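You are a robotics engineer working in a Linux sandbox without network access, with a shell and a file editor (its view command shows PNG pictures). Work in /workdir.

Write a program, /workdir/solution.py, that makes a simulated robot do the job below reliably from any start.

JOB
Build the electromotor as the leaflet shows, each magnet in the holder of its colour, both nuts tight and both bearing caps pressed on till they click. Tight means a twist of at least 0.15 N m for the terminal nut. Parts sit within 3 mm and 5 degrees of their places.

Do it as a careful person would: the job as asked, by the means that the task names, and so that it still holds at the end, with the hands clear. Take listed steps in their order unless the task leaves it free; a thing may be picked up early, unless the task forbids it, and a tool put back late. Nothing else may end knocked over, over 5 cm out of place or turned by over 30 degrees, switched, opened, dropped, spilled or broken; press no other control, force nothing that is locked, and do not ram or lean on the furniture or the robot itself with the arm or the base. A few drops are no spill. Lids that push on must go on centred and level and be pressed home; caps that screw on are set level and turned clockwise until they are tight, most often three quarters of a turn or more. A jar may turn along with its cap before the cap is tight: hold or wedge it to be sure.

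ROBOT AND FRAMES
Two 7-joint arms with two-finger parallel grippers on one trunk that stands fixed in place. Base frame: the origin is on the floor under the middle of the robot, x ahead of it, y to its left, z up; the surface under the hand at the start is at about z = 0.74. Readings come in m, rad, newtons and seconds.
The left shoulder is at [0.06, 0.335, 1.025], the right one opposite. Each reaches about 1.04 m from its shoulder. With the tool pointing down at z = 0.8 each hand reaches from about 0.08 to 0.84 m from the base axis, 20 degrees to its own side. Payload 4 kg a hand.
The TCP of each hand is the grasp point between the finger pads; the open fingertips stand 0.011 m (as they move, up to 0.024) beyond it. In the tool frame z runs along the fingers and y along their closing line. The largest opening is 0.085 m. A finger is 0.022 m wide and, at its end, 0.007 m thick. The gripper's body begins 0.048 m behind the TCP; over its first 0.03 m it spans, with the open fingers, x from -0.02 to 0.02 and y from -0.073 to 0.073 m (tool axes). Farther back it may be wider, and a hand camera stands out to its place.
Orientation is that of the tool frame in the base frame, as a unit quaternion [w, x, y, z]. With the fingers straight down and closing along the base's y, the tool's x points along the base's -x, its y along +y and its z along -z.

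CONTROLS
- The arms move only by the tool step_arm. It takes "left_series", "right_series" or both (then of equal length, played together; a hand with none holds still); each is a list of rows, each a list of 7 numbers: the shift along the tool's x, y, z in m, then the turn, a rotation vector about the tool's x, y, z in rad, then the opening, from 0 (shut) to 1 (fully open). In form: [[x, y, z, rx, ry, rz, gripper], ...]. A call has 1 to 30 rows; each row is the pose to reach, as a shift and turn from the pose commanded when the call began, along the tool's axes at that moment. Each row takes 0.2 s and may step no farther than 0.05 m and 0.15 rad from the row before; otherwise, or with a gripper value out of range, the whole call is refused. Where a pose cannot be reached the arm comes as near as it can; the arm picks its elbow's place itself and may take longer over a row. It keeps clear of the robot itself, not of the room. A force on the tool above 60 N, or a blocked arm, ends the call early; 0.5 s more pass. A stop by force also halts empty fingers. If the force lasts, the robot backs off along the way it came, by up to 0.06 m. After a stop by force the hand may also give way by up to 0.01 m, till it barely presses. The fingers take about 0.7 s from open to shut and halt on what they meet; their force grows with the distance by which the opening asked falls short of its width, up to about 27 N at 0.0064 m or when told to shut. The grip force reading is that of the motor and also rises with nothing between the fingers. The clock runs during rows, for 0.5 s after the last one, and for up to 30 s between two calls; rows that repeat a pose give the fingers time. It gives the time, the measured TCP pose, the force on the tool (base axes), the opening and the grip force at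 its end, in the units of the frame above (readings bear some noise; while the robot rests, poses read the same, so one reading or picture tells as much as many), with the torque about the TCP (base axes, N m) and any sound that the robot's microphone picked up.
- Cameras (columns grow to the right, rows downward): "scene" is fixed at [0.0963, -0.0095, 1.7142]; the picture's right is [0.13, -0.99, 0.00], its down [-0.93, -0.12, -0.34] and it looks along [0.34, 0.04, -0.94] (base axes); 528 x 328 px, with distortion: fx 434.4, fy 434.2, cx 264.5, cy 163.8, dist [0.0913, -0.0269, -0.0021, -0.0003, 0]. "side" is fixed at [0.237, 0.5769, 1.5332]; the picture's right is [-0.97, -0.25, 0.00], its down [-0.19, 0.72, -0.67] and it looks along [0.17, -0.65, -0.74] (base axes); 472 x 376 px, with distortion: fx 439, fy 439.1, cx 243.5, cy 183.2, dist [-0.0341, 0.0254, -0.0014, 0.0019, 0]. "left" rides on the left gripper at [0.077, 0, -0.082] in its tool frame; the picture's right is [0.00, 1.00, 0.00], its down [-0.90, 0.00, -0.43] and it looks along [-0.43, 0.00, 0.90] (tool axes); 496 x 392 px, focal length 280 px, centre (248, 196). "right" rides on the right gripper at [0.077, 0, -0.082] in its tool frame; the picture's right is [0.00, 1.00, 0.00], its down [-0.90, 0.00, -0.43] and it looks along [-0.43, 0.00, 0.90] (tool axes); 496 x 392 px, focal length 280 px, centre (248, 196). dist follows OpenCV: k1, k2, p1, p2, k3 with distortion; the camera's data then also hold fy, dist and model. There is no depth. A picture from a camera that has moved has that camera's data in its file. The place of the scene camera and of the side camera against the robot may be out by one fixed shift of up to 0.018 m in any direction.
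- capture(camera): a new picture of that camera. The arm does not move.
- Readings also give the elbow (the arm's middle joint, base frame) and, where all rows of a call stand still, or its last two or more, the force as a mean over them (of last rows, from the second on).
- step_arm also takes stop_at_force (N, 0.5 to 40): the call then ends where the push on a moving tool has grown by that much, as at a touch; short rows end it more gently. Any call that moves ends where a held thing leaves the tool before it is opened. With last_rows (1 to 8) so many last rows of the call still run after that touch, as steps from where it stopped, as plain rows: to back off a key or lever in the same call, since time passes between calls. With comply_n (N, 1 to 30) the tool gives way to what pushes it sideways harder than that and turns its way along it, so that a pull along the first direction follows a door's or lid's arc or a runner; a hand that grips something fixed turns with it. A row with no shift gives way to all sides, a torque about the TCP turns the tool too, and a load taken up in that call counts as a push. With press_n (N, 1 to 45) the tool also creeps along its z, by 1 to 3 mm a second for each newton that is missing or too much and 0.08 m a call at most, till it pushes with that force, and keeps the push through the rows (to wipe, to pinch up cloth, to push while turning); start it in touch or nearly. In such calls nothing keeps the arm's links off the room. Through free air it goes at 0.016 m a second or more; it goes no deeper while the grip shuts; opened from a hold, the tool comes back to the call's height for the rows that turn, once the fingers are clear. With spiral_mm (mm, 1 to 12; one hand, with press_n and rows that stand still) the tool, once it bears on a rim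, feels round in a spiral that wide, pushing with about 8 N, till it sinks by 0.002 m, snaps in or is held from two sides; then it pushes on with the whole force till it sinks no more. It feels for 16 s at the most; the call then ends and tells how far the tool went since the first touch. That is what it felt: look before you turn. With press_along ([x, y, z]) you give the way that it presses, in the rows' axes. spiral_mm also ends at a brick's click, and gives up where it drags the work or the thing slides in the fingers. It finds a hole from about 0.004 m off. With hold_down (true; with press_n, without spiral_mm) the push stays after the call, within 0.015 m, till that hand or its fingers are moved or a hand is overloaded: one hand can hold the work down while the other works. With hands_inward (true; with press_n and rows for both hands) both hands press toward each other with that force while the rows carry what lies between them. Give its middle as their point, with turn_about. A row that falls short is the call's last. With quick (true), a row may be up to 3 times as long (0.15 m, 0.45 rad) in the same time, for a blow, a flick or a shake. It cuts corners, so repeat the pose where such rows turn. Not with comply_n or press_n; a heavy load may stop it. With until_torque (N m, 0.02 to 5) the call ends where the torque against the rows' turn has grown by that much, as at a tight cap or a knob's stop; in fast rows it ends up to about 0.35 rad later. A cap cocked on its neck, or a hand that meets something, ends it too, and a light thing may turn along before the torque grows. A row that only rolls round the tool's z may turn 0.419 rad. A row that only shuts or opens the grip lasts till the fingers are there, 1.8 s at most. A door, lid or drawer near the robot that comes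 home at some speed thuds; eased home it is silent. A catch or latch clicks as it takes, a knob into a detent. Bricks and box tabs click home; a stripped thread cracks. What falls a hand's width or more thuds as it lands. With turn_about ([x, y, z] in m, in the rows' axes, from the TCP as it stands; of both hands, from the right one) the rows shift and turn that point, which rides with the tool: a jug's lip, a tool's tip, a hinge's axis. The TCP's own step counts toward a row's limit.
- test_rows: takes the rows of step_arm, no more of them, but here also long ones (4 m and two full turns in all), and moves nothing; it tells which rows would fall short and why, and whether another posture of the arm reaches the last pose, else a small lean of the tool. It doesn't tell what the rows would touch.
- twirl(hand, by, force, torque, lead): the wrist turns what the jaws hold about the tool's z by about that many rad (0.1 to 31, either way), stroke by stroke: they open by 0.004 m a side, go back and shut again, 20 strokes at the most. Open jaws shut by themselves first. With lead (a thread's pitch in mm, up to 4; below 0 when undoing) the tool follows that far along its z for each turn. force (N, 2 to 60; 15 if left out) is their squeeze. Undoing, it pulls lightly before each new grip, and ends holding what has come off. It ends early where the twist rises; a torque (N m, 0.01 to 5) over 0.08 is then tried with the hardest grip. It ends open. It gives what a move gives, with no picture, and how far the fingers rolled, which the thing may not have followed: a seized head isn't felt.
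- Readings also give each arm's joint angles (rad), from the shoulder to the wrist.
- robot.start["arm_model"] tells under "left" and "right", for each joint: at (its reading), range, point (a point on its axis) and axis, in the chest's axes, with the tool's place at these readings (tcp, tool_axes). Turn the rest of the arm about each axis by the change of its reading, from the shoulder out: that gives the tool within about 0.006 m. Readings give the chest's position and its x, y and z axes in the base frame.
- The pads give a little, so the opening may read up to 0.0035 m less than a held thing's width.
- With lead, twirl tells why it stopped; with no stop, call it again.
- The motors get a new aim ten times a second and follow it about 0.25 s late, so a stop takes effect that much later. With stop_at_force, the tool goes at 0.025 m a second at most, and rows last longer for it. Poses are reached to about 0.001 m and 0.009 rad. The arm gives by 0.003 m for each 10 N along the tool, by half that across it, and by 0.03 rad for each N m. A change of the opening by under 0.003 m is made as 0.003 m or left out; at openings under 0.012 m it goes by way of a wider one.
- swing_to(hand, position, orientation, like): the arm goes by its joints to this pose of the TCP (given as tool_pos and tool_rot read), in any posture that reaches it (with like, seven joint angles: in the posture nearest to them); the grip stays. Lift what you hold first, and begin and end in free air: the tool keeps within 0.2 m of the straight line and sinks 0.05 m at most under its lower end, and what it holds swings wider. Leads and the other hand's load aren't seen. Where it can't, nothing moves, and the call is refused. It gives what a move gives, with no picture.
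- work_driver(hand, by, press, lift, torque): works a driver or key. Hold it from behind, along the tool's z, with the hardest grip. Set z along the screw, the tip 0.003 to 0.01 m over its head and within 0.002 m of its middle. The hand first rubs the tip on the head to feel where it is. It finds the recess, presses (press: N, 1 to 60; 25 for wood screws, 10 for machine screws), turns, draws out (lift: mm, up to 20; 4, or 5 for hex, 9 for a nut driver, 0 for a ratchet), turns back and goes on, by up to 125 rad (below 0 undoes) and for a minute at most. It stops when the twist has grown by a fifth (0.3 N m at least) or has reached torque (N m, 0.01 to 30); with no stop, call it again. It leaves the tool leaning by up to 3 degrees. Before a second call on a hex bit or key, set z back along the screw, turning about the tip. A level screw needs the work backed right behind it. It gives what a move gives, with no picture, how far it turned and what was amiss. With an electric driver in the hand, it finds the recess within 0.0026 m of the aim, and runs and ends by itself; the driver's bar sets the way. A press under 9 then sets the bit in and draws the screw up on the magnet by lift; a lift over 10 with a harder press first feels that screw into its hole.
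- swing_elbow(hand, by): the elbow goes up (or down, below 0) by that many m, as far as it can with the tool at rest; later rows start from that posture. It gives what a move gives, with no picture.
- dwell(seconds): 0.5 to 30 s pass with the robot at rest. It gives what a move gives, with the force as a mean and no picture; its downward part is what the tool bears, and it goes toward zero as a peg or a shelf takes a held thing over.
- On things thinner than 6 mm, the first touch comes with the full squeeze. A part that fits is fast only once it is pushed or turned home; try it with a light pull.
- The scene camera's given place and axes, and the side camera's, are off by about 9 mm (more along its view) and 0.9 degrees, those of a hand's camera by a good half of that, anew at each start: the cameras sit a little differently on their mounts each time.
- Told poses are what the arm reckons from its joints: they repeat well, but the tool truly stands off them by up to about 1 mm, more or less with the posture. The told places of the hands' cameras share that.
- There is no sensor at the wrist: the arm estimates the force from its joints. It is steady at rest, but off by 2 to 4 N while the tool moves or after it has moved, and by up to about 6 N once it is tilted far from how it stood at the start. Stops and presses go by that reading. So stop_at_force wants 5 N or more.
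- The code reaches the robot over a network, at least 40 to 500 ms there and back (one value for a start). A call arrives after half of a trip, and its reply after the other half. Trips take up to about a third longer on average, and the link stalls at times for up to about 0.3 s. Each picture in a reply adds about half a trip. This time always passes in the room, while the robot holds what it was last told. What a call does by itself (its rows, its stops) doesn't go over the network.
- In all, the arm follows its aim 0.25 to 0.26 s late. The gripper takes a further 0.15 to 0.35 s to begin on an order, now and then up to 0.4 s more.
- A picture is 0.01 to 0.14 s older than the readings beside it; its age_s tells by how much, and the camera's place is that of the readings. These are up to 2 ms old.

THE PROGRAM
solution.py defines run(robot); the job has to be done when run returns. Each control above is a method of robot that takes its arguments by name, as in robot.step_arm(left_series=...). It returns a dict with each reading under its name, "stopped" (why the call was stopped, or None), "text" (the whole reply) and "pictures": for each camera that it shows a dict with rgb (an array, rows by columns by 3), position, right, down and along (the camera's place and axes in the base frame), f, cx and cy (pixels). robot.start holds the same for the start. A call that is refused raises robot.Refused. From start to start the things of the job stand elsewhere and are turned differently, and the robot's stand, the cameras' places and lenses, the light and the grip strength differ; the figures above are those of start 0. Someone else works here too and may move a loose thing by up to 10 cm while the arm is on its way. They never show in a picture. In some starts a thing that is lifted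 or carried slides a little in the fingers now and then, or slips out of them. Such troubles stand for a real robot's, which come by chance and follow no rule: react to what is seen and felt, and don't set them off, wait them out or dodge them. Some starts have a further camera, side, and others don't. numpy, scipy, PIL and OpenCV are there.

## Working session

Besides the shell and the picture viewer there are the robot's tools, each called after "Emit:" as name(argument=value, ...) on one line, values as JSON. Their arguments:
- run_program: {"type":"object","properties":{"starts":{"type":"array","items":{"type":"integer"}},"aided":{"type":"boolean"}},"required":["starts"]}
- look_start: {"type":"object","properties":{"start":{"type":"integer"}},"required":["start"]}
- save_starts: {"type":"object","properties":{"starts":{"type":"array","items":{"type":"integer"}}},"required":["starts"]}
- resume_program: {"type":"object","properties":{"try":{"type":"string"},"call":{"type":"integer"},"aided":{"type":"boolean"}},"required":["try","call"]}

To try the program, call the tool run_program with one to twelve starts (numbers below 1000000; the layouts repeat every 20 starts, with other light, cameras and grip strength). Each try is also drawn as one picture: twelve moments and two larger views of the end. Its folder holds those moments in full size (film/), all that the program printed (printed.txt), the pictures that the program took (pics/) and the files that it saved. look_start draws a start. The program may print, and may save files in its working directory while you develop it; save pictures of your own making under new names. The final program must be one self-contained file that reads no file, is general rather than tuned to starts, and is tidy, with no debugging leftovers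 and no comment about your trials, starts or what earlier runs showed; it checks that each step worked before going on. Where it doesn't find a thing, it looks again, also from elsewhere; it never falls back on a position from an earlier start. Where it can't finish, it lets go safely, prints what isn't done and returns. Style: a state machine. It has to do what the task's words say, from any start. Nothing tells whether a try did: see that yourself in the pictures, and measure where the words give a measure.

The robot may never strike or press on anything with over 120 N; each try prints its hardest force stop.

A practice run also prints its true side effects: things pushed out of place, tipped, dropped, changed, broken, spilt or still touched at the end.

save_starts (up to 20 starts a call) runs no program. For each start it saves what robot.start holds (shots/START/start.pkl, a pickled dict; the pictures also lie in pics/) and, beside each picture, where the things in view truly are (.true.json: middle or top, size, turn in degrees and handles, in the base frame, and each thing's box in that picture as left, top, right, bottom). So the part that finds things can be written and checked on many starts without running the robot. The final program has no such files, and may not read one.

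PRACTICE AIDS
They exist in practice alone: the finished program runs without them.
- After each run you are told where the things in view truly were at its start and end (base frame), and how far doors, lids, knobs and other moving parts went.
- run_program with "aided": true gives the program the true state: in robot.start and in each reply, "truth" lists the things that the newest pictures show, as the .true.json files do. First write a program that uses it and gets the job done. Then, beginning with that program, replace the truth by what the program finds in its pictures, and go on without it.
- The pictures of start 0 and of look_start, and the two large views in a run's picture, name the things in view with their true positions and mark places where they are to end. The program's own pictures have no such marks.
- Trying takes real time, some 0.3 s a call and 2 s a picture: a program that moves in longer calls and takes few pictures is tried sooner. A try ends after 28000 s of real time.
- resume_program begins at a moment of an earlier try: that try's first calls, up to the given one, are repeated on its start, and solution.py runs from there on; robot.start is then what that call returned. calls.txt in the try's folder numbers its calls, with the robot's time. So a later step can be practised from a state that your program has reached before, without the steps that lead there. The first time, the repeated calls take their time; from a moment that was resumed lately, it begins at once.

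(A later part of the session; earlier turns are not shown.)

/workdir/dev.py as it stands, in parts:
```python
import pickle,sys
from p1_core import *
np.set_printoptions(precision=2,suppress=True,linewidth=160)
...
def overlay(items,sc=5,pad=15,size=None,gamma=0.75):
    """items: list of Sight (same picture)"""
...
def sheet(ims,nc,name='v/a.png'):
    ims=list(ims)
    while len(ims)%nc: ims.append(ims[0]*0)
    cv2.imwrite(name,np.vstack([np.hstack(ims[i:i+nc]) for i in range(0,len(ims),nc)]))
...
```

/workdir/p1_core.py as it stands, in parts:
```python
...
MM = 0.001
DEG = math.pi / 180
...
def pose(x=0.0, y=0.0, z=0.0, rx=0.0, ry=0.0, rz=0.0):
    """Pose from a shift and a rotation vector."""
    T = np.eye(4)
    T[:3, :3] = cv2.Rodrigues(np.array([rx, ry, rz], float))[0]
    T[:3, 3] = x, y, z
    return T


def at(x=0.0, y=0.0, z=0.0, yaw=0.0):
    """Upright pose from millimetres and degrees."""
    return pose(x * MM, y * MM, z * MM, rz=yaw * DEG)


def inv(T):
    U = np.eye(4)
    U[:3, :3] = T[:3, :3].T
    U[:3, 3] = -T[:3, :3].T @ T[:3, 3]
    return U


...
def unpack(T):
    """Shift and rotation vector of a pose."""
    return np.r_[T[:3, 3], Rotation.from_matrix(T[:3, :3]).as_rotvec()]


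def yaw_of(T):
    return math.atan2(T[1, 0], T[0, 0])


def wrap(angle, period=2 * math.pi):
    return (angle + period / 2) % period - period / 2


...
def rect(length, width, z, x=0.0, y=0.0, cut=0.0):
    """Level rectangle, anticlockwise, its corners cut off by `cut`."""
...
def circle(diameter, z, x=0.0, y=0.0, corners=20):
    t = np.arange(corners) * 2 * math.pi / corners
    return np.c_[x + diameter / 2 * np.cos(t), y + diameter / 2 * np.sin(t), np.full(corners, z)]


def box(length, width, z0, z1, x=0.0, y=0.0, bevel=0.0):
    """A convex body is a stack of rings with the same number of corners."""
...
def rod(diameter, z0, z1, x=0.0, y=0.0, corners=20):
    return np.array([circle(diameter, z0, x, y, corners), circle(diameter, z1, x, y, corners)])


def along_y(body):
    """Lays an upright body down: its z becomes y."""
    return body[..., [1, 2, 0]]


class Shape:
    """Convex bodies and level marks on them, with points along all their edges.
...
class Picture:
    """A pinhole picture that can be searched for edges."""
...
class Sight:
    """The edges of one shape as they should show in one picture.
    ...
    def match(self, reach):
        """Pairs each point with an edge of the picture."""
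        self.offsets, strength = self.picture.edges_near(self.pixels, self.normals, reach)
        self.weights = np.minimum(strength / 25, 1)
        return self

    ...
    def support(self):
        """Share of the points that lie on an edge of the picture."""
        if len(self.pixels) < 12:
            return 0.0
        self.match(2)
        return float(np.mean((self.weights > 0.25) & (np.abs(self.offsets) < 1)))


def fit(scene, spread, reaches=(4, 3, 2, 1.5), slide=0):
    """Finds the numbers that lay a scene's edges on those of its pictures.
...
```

View /workdir/v/a.png

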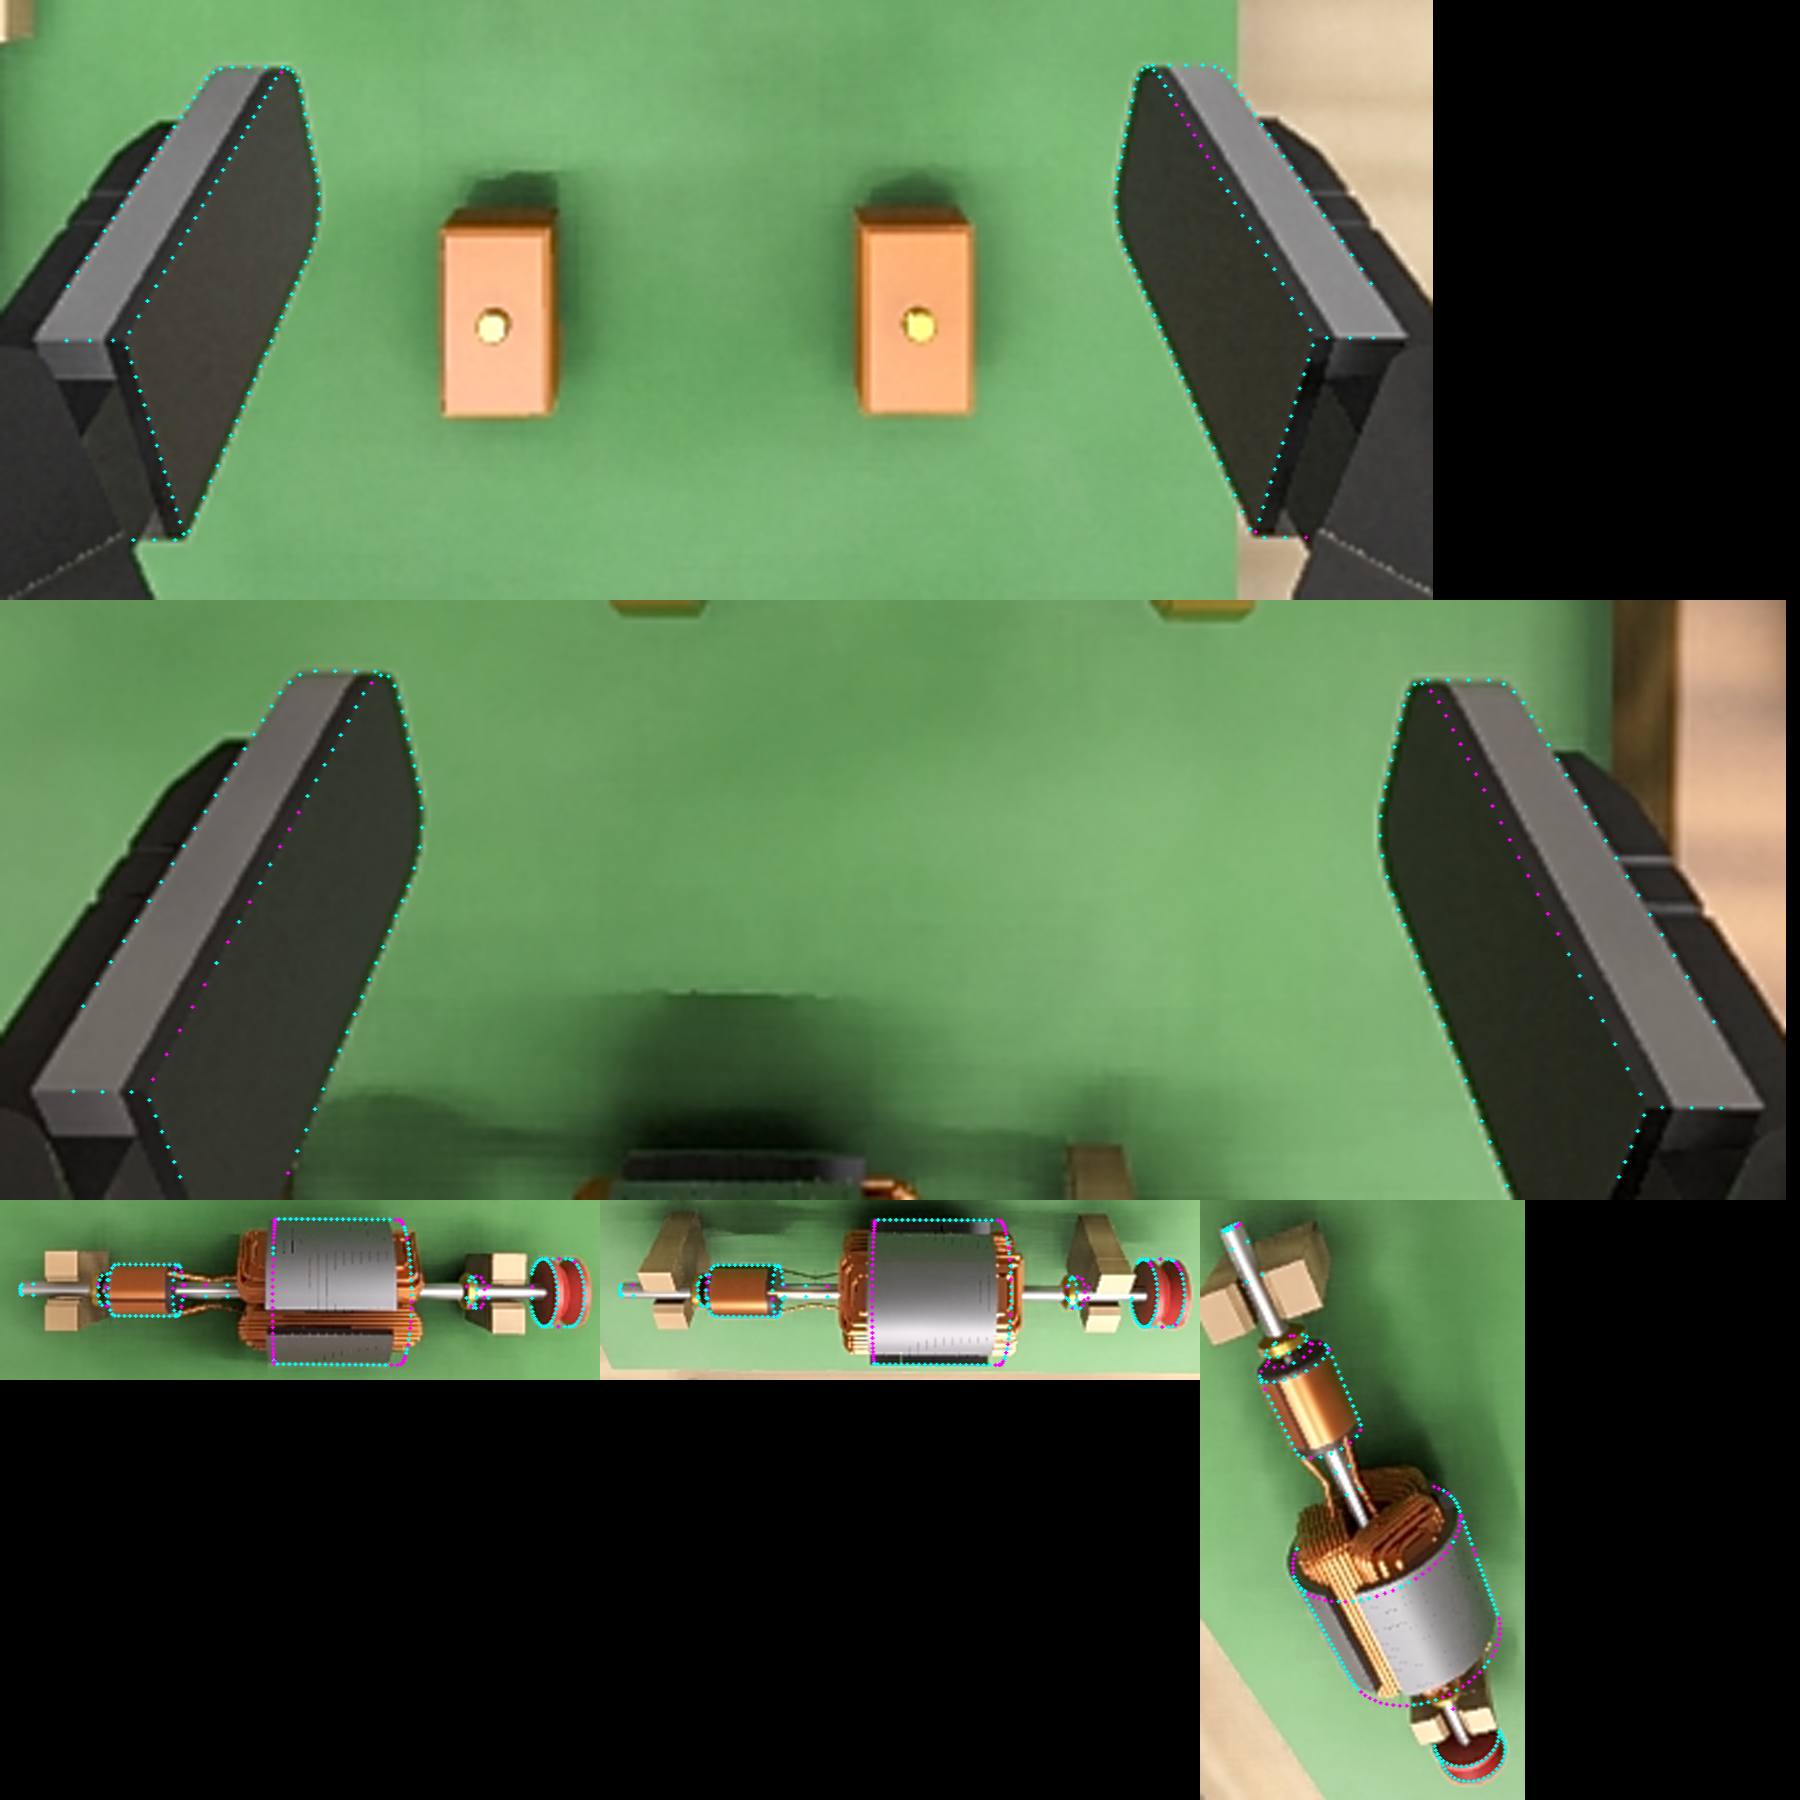

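```bash
cd /workdir
cat > p2_kit.py <<'E'


# ---------------------------------------------------------------- the kit (mm; z from a thing's foot)

PLATE_TOP = 16.0
SOCKETS_Y = (55.4, -58.5)
STUD_X, PIN_X, BRUSH_Y = 44.3, 21.9, -38.4
HOLDER_X, HOLDER_Y = 26.2, 10.0


def base_shape():
    bodies, marks = [box(130, 170, 1, PLATE_TOP)], []
    screens = [box(67, 35, PLATE_TOP, 18.3, 0, HOLDER_Y)]
    for side in (1, -1):
        for y in SOCKETS_Y:
            bodies.append(box(8.9, 12.3, PLATE_TOP, 17.4, side * 19.8, y))
            marks.append(circle(5.1, 18.5, side * 20.15, y, 12))
        bodies += [box(15.8, 35.9, 30.1, 42.1, side * HOLDER_X, HOLDER_Y),
                   rod(6, PLATE_TOP, 38.1, side * STUD_X, BRUSH_Y, 12),
                   rod(3.3, PLATE_TOP, 24.8, side * PIN_X, BRUSH_Y, 12)]
        screens.append(box(15, 35, PLATE_TOP, 30.1, side * HOLDER_X, HOLDER_Y))
    return Shape(bodies + [box(30.7, 18.7, PLATE_TOP, 30, 0, y) for y in SOCKETS_Y], marks, screens, 2.0)


def post_shape():
    def prong(side):
        levels = [(35.9, 2.2, 0), (43.7, 2.2, 0), (47.2, 4.2, 0), (48, 4.7, 0.8)]
        return np.array([rect(12 - cut - inner, 12 - 2 * cut, z, side * (12 - cut + inner) / 2)
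                         for z, inner, cut in levels])
    trunk = np.array([rect(21.4, 9.4, 0), rect(24, 12, 1.6), rect(24, 12, 36)])
    return Shape([trunk, prong(1), prong(-1)])


def brush_shape():
    marks = [circle(7.5, 12, -13.6, 0, 14), circle(5.5, 12, 8.5, 0, 12), rect(13.6, 8.4, 12.3, -2.05),
             rect(9.3, 8.4, 12.3, 17.05)]
    return Shape([box(44.1, 15.8, 0, 12, -0.45), box(1, 8, 12, 45, 22.3)], marks, [box(4, 8, 45, 50, 21)])


def armature_shape():
    bodies = [rod(37.8, -5, 25, corners=24), rod(3.6, -71.6, 65.2, corners=12), rod(13.8, -46.6, -30.5),
              rod(17.8, 65.2, 71.8), rod(8.3, -50.4, -48.2, corners=12), rod(8.3, 45.3, 47.5, corners=12)]
    return Shape([along_y(body) for body in bodies], screens=[along_y(rod(30, -12, 32))])


BASE = base_shape()
POST = post_shape()
BRUSH = brush_shape()
NUT = Shape([rod(23.2, 0.8, 14.4, corners=32)], [circle(6.5, 14.4, corners=14)])
ARMATURE = armature_shape()
CAP = Shape([box(29.2, 17, 0, 12, bevel=0.6), rod(4.4, 12, 14, corners=12)])
MAGNET = Shape([box(10, 30, 0, 40, bevel=0.6)])
E
cat > p3_hand.py <<'E'


# ---------------------------------------------------------------- the hands
# A hand's frame lies at its TCP, with z up along the wrist, y along the closing line and x away
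# from the camera.

FLIP = np.diag([-1.0, 1, -1, 1])
CAMERA = pose(-0.077, 0, 0.082, ry=-25.5 * DEG) @ np.array([[0, 1, 0, 0], [1, 0, 0, 0], [0, 0, -1, 0], [0, 0, 0, 1.0]])
FULL_OPENING = 85.0
WRIST_RANGE = 175 * DEG
SHOULDER = np.array([0.06, 0.335])


def tip_depth(opening):
    """How far the fingertips stand below the TCP (mm); they swing forward as they shut."""
    return 10.8 - 43.4 + math.sqrt(57.15 ** 2 - (37.16 - (FULL_OPENING - opening) / 2) ** 2)


def finger_shape(opening, side):
    tip, inner = -tip_depth(opening), opening / 2 + 0.55
    profile = [(11, 37.8), (11, 4.5), (9.7, 1.3), (6.5, 0), (-6.5, 0), (-9.7, 1.3), (-11, 4.5), (-11, 37.8)]
    pad = np.array([[(x, side * y, tip + z) for x, z in profile] for y in (inner, inner + 6.75)])
    links = [box(15, 20, tip + 6, tip + 50, 0, side * (inner + 16.8)),
             box(38, 32, tip + 35, tip + 80, 0, side * (inner + 21.8))]
    return Shape([pad], screens=links)


class Trouble(Exception):
    """A step did not work out."""


class Hand:
    """One arm with its gripper and camera."""

    def __init__(self, robot, side):
        self.robot, self.side = robot, side
        self.sign = 1 if side == "left" else -1
        self.mount = CAMERA
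        self.read(robot.start)
        self.asked = min(self.opening, FULL_OPENING)

    def read(self, reply):
        w, x, y, z = reply[self.side + "_tool_rot"]
        tool = np.eye(4)
        tool[:3, :3] = Rotation.from_quat([x, y, z, w]).as_matrix()
        tool[:3, 3] = reply[self.side + "_tool_pos"]
        self.pose = tool @ FLIP
        self.force = np.array(reply[self.side + "_force"])
        self.opening = reply[self.side + "_opening"] / MM
        self.wrist = reply[self.side + "_joint angles"][6]
        self.reply = reply
        return reply

    def look(self):
        """A new picture, with the hand's pose and the fingers at that moment."""
        picture = Picture(self.read(self.robot.capture(camera=self.side))["pictures"][self.side])
        picture.hand = picture.told @ inv(CAMERA)
        picture.hand[:3, 3] = self.pose[:3, 3]
        self.pose = picture.hand
        picture.camera = picture.hand @ self.mount
        picture.fingers = [(finger_shape(self.opening, side), picture.hand) for side in (1, -1)]
        return picture

    def bearing(self, T):
        return math.atan2(T[1, 3] - self.sign * SHOULDER[1], T[0, 3] - SHOULDER[0])

    def wrist_at(self, T):
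        """About where the last joint stands for a pose of the hand; 0 is the middle of its range."""
        return wrap(math.pi + self.sign * (self.bearing(T) - yaw_of(T)))

    def play(self, poses, **options):
        """One call of step_arm through poses that are given relative to the hand."""
        rows = [[*map(float, unpack(FLIP @ T @ FLIP)), self.asked / FULL_OPENING] for T in poses]
        return self.read(self.robot.step_arm(**{self.side + "_series": rows}, **options))

    def move(self, goal, pace=30.0, **options):
        """One straight move, `pace` mm a row."""
        step = unpack(inv(self.pose) @ goal)
        count = max(np.linalg.norm(step[:3]) / (pace * MM), np.linalg.norm(step[3:]) / 0.14)
        count = min(max(math.ceil(count), 1), 29)
        return self.play([pose(*step * k / count) for k in [*range(1, count + 1), count]], **options)

    def shift(self, x=0.0, y=0.0, z=0.0, **options):
        return self.move(at(x, y, z) @ self.pose, **options)

    def travel(self, goal, pace=30.0):
        """Through free air to the goal, turning the way round that the wrist allows."""
        for _ in range(6):
            turn = wrap(yaw_of(goal) - yaw_of(self.pose))
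            wrist = self.wrist + self.sign * (self.bearing(goal) - self.bearing(self.pose) - turn)
            if abs(wrist) > WRIST_RANGE + 30 * DEG:
                turn -= math.copysign(2 * math.pi, turn)
            way = goal[:3, 3] - self.pose[:3, 3]
            share = min(1.0, 140 * DEG / max(abs(turn), 1e-6), 25 * pace * MM / max(np.linalg.norm(way), 1e-6))
            stage = goal
            if share < 1:
                stage = pose(rz=share * turn) @ self.pose
                stage[:3, 3] = self.pose[:3, 3] + share * way
            reply = self.move(stage, pace)
            if reply["stopped"]:
                raise Trouble("the " + self.side + " arm was stopped: " + str(reply["stopped"]))
            if self.near(goal, 4, 2):
                return
        raise Trouble("the " + self.side + " arm can't reach its goal")

    def near(self, goal, millimetres, degrees):
        off = unpack(inv(self.pose) @ goal)
        return np.linalg.norm(off[:3]) < millimetres * MM and np.linalg.norm(off[3:]) < degrees * DEG

    def grip(self, opening):
        self.asked = opening
        return self.play([np.eye(4)] * 2)


def sight_of(picture, shape, place, others=()):
    """Arguments of a Sight for a shape at a place in the base frame."""
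    back = inv(picture.camera)
    return picture, shape, back @ place, [(s, back @ T) for s, T in [*picture.fingers, *others]]


def mount_from_fingers(picture):
    """The camera's pose on the hand, from where the fingers show."""
    def scene(v):
        return [(picture, finger, inv(mount @ pose(*v))) for finger, _ in picture.fingers]

    mount = CAMERA
    for slide, reaches in ((36, ()), (12, (6, 4, 3, 2, 1.5))):
        mount = mount @ pose(*fit(scene, [0.01] * 3 + [0.0 if slide > 20 else 0.005] * 3, reaches, slide))
    return mount, min(Sight(*term).support() for term in scene(np.zeros(6)))
E
cat > build.sh <<'E'
cat p1_core.py p2_kit.py p3_hand.py p4_*.py p5_*.py 2>/dev/null > lib.py
cat lib.py "$@" > solution.py
E
sh build.sh; sed -i 's/^from p1_core import \*/from lib import */' dev.py
cat >> dev.py <<'E'
class FakeRobot:
    def __init__(s,d): s.start=d
    def capture(s,camera): return s.start
def start_pic(n,side):
    d=pickle.load(open(f'shots/{n}/start.pkl','rb')); h=Hand(FakeRobot(d),side); return h,h.look()
U=np.array([1e3,1e3,1e3,57.3,57.3,57.3])
E
cat > t1.py <<'E'
from dev import *
import time
ims=[]
for n in range(20):
    o=[]
    for side in ('left','right'):
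        h,p=start_pic(n,side); t=time.time(); m,s=mount_from_fingers(p); o+=[unpack(inv(CAMERA)@m)*U,round(s,2)]
        ims.append(overlay([Sight(p,f,inv(m)) for f,_ in p.fingers],size=(400,170)))
    print(n,*o,round(time.time()-t,2))
sheet(ims,5)
E
python3 t1.py
```

```text
0 [-0.51  3.2  -6.51 -0.22  0.02  0.09] 0.97 [  0.59 -10.06   4.3   -0.11  -0.31  -0.32] 0.98 0.04
1 [ 0.91  0.4  -7.35 -0.07  0.2  -0.05] 0.96 [ 3.65 -0.74 -2.22  0.04  0.    0.1 ] 0.94 0.04
2 [-2.35 -0.96 -1.54  0.19  0.56  0.26] 0.75 [ 3.15 -4.15 -7.54  0.05 -0.07 -0.2 ] 0.95 0.04
3 [-0.72 -2.9   1.04  0.31  0.39 -0.14] 0.94 [ 0.46  2.6  -1.1   0.24  0.26  0.28] 0.93 0.04
4 [  0.15   7.22 -12.46  -0.11   0.05  -0.11] 0.08 [ 5.87 -1.21 -1.82 -0.06 -0.33  0.34] 0.95 0.04
5 [-4.9   5.97 -3.08  0.   -0.27 -0.09] 0.94 [ 2.99 -4.99  0.61  0.12  0.03 -0.11] 0.8 0.04
6 [-1.31  2.83 -5.02  0.02 -0.17 -0.11] 0.9 [-2.12 -2.98  2.   -0.15  0.28  0.21] 0.95 0.04
7 [-8.73 -2.6   2.05  0.28 -0.04  0.27] 0.97 [-0.95  1.84 -1.91  0.3   0.11 -0.55] 0.93 0.04
8 [-5.82 -2.85 -2.16 -0.01  0.03  0.07] 0.5 [ 5.02  0.31 -2.76 -0.08 -0.17 -0.11] 0.94 0.04
9 [ -3.92   0.07 -10.48   0.11   0.24   0.33] 0.92 [ 1.16  0.76  4.41  0.21 -0.07 -0.05] 0.98 0.04
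10 [ 6.72  2.55 -1.59 -0.27  0.09 -0.31] 0.78 [-1.26 -0.82  3.12  0.21  0.24  0.05] 0.96 0.04
11 [ 4.08  3.24 -4.26  0.11  0.06  0.23] 0.95 [ 4.59 -0.72  4.12  0.2   0.02 -0.17] 0.93 0.04
12 [ 5.47  0.05  5.94 -0.24  0.07  0.24] 0.83 [-1.25 -3.04 -8.65  0.25  0.    0.09] 0.85 0.04
13 [-0.66 -5.01 -2.89  0.02  0.19 -0.24] 0.9 [-1.69 -1.55  0.33  0.17  0.22  0.26] 0.95 0.04
14 [ 1.72 10.11 -6.76 -0.01  0.02  0.05] 0.34 [ -3.23  -1.14 -13.96  -0.13   0.3    0.28] 0.96 0.04
15 [ -2.92  -1.46 -13.64  -0.06  -0.17   0.  ] 0.94 [-0.79 -4.96 -4.64 -0.2   0.2   0.2 ] 0.94 0.04
16 [-2.24 -1.64 -3.54  0.04 -0.19 -0.28] 0.97 [-1.59  1.79 -0.74  0.33  0.04 -0.45] 0.9 0.04
17 [ 5.07 -2.66  6.2   0.14 -0.26 -0.13] 0.8 [ 0.24 -1.64 -4.78 -0.17  0.14 -0.35] 0.7 0.04
18 [ 5.27 -1.54  3.    0.15  0.24  0.63] 0.95 [-1.5  -0.69  0.63  0.08 -0.01 -0.18] 0.81 0.04
19 [-0.38  5.71 -2.26  0.32 -0.08  0.24] 0.95 [ 4.01 -1.86  4.83  0.    0.11 -0.16] 0.95 0.05
```

View /workdir/v/a.png

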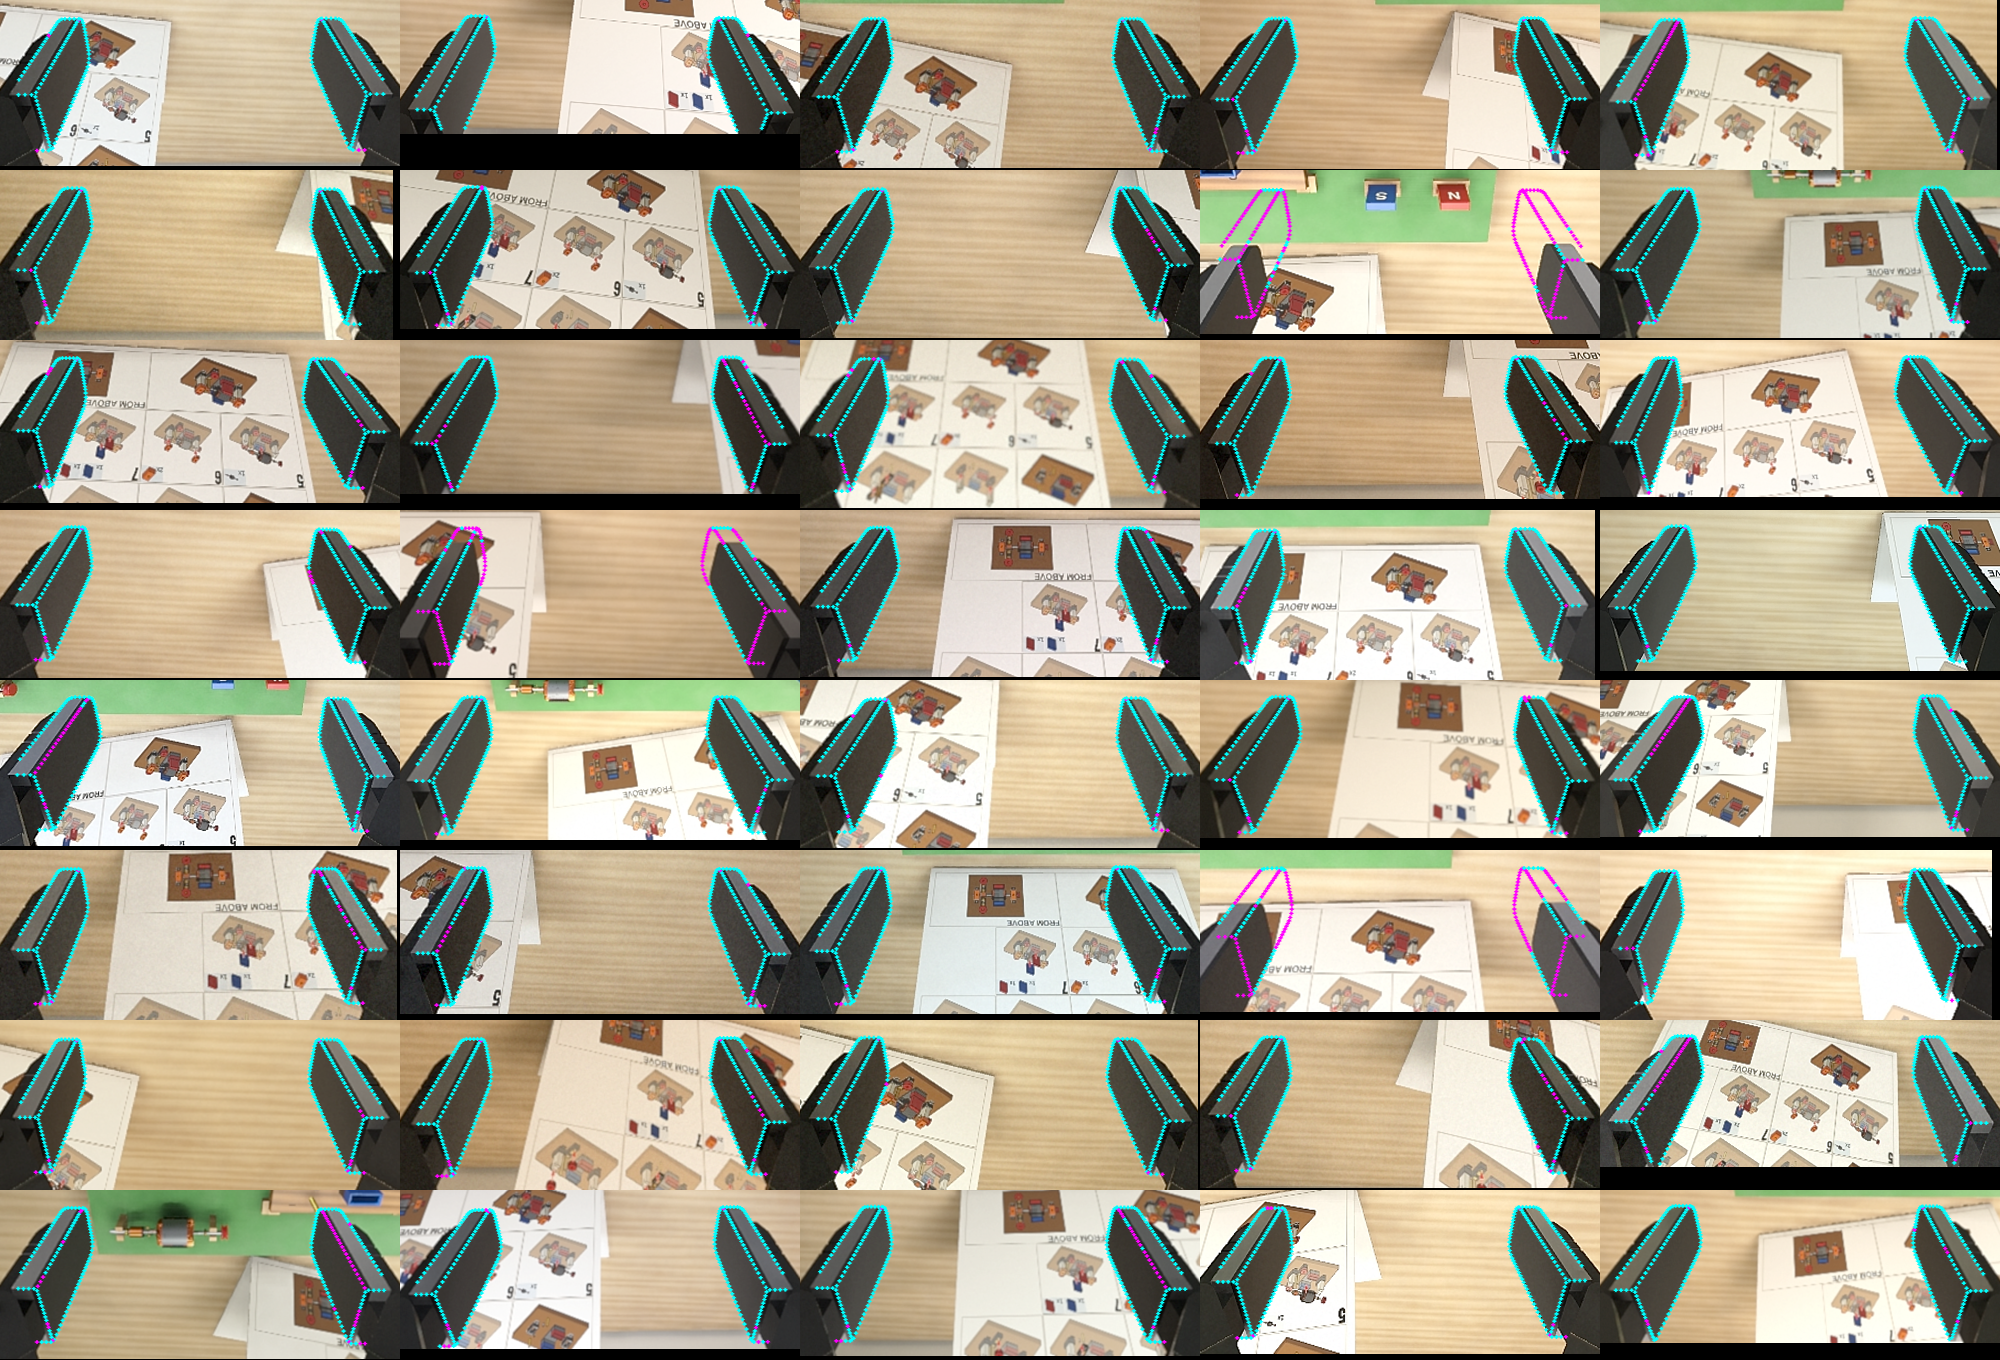

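```bash
cd /workdir; python3 - <<'E'
s=open('p3_hand.py').read()
i=s.index('def mount_from_fingers')
s=s[:i]+'''def mount_from_fingers(picture):
    """The camera's pose on the hand, from where the fingers show, and how well they match."""
    def attempt(guess):
        def scene(v):
            return [(picture, finger, inv(guess @ pose(*v))) for finger, _ in picture.fingers]

        v = fit(scene, [0.01] * 3 + [0.005] * 3, (6, 4, 3, 2, 1.5), slide=14)
        return guess @ pose(*v), min(Sight(*term).support() for term in scene(v))

    guesses = [CAMERA @ at(x, y, z) for x in (-5, 5) for y in (-9, 0, 9) for z in (-9, 0, 9)]
    return max(map(attempt, guesses), key=lambda found: found[1])
'''
open('p3_hand.py','w').write(s)
E
cat > p4_see.py <<'E'


# ---------------------------------------------------------------- finding things

def colour_mask(picture, colour):
    r, g, b = np.moveaxis(picture.smooth + 8, 2, 0)
    green = (g > 1.12 * r) & (g > 1.12 * b)
    if colour == "red":
        return (r > 1.55 * g) & (r - g > 30) & (g - b < 0.25 * (r - b))
    if colour == "blue":
        return (b > 1.3 * r) & (b > 1.12 * g) & (b - r > 18)
    if colour == "orange":
        return (r > 1.45 * g) & (r > 2 * b) & (g - b >= 0.2 * (r - b))
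    return green if colour == "green" else ~green


def blobs(mask, least=25):
    """The connected patches of a mask, each as an array of pixels."""
    mask = cv2.morphologyEx(mask.astype(np.uint8), cv2.MORPH_CLOSE, np.ones((3, 3), np.uint8))
    count, labels, stats, _ = cv2.connectedComponentsWithStats(mask)
    return [np.argwhere(labels == k)[:, ::-1] for k in range(1, count) if stats[k, cv2.CC_STAT_AREA] >= least]


def on_level(picture, pixels, z):
    """Where the rays through these pixels meet the height z."""
    flat = (np.asarray(pixels) - picture.centre) / picture.f
    rays = np.concatenate([flat, np.ones_like(flat[..., :1])], -1) @ picture.camera[:3, :3].T
    return picture.camera[:3, 3] + rays * (z - picture.camera[2, 3]) / np.minimum(rays[..., 2:], -1e-3)


def refine(pictures, shape, place, spread, others=(), reaches=(4, 3, 2, 1.5), slide=0):
    """A shape's place fitted to pictures, and the share of its edges that they confirm.

    `spread` is how far the place may be off: x, y, z in mm, then three turns in degrees.
    """
    def scene(v):
        return [sight_of(picture, shape, place @ pose(*v), others) for picture in pictures]

    v = fit(scene, np.multiply(spread, [MM] * 3 + [DEG] * 3), reaches, slide)
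    return place @ pose(*v), float(np.mean([Sight(*term).support() for term in scene(v)]))


def find_base(picture, board_z):
    """The motor base, known by its red and blue holders; None if it doesn't show."""
    rim = board_z + 38 * MM
    reds, blues = ([on_level(picture, blob.mean(0), rim) for blob in blobs(colour_mask(picture, colour))]
                   for colour in ("red", "blue"))
    best, best_support = None, 0.5
    for red in reds:
        for blue in blues:
            across = blue - red
            if abs(np.linalg.norm(across) / MM - 2 * HOLDER_X) > 14:
                continue
            for turn in (0, -8, 8):
                guess = pose(*(red + blue) / 2, rz=math.atan2(across[1], across[0]) + turn * DEG)
                guess = guess @ at(0, -HOLDER_Y, -38)
                guess, _ = refine([picture], BASE, guess, (10, 10, 10, 0, 0, 5), reaches=(8, 6, 4), slide=10)
                place, support = refine([picture], BASE, guess, (5, 5, 5, 0.5, 0.5, 3))
                if support > best_support:
                    best, best_support = place, support
    return best
E
sh build.sh
cat > t1.py <<'E'
from dev import *
import time,json
ims=[]
for n in range(20):
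    o=[]
    for side in ('left','right'):
        h,p=start_pic(n,side); t=time.time(); h.mount,s=mount_from_fingers(p); p=h.look()
        B=find_base(p,0.765)
        tr=[t for t in json.load(open(f'shots/{n}/pics/000_scene.true.json'))['things'] if t['name']=='motor base']
        o+=[round(s,2),None if B is None or not tr else ((unpack(B)-[*tr[0]['centre'][:2],0.765,0,0,0])*U).round(1),B is not None and round(Sight(*sight_of(p,BASE,B)).support(),2)]
        im=p.rgb[:250].copy()//3
        for c,col in (('green',(0,90,0)),('red',(255,0,0)),('blue',(0,100,255)),('orange',(255,200,0))): im[colour_mask(p,c)[:250]]=col
        ims.append(cv2.resize(im[...,::-1],None,fx=0.8,fy=0.8))
    print(n,*o,round(time.time()-t,2))
sheet(ims,5)
E
python3 t1.py
```

```text
0 0.97 [-1.8 -0.5 -3.1 -0.4 -0.3  0.3] 0.86 0.98 None False 1.01
1 0.96 [-1.2 -2.1 -2.  -0.3 -0.1  0.1] 0.88 0.94 [-0.9  2.3 -1.9  0.1 -0.1  0. ] 0.85 0.53
2 0.75 [-0.6 -1.5 -2.3 -0.6 -0.5 -0.2] 0.87 0.95 [ 0.3  2.4 -2.5  0.2 -0.1 -0.1] 0.88 0.65
3 0.94 [-0.2 -1.1 -0.6 -0.1 -0.  -0.5] 0.95 0.93 None False 0.47
4 0.85 [ 0.1 -1.4 -2.  -0.1  0.1  0.1] 0.88 0.95 [-2.3  4.3 -1.9  0.5  0.2  0.4] 0.84 0.74
5 0.94 [ 0.3 -0.2 -1.8 -0.  -0.3  0.3] 0.88 0.8 [-1.1  1.6 -1.3  0.4  0.1 -0.2] 0.88 0.8
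6 0.9 [-0.7  0.  -2.7 -0.8 -0.4  0.5] 0.84 0.95 None False 0.64
7 0.97 [ 0.4 -1.7 -3.6 -0.6 -0.6  0.1] 0.85 0.93 [ 1.2  1.3 -2.3  0.2 -0.3 -0.2] 0.85 0.51
8 0.92 [-1.1 -1.3 -0.6 -0.1 -0.1  0. ] 0.91 0.94 [-1.6  1.2 -2.  -0.  -0.1 -0. ] 0.89 0.94
9 0.92 [ 0.8 -1.8 -3.1 -0.7 -0.3 -0. ] 0.81 0.98 [-0.3  1.  -1.  -0.   0.2  0.3] 0.87 0.63
10 0.78 [ 0.6 -0.8 -2.  -0.3 -0.   0.2] 0.91 0.96 [ 1.7  1.4 -3.9  0.5 -0.1  0.4] 0.85 1.13
11 0.95 [-1.  -1.7 -1.8 -0.2 -0.2  0.2] 0.9 0.94 [ 0.3  0.1 -1.4  0.  -0.7 -0.1] 0.82 0.97
12 0.83 [-3.1 -1.8 -1.3 -0.2  0.5  0.3] 0.93 0.85 [-0.   1.1 -1.6  0.1 -0.1 -0.1] 0.86 0.93
13 0.9 [-2.1 -1.5 -0.7 -0.1  0.1 -0.1] 0.91 0.95 [ 0.8  1.6 -1.4 -0.1 -0.2  0.1] 0.86 0.72
14 0.81 [-0.1 -0.5 -2.5 -0.2 -0.3  0.2] 0.89 0.96 [-0.9  2.6 -2.5  0.2 -0.3 -0.1] 0.86 0.52
15 0.94 [-2.6 -1.2 -0.7 -0.1  0.3  0.1] 0.88 0.94 [-2.4  1.  -3.   0.2  0.1 -0.2] 0.87 0.72
16 0.97 [-1.2 -1.  -0.6  0.   0.   0. ] 0.89 0.9 [ 1.8  1.3 -1.3  0.  -0.2 -0.1] 0.89 0.46
17 0.8 [ 1.1 -1.3 -3.2 -0.4 -0.1  0.2] 0.87 0.71 [-0.3  0.1 -3.5  0.1  0.3  0.1] 0.87 0.66
18 0.95 [-0.2 -1.5 -1.  -0.3 -0.4  0.2] 0.84 0.81 [-1.   1.8 -2.2  0.1 -0.2 -0.1] 0.85 1.05
19 0.95 [ 0.6 -0.5 -1.   0.2 -0.2  0.1] 0.95 0.95 [-0.3  1.4 -3.3  0.3 -0.3 -0.2] 0.81 0.75
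```

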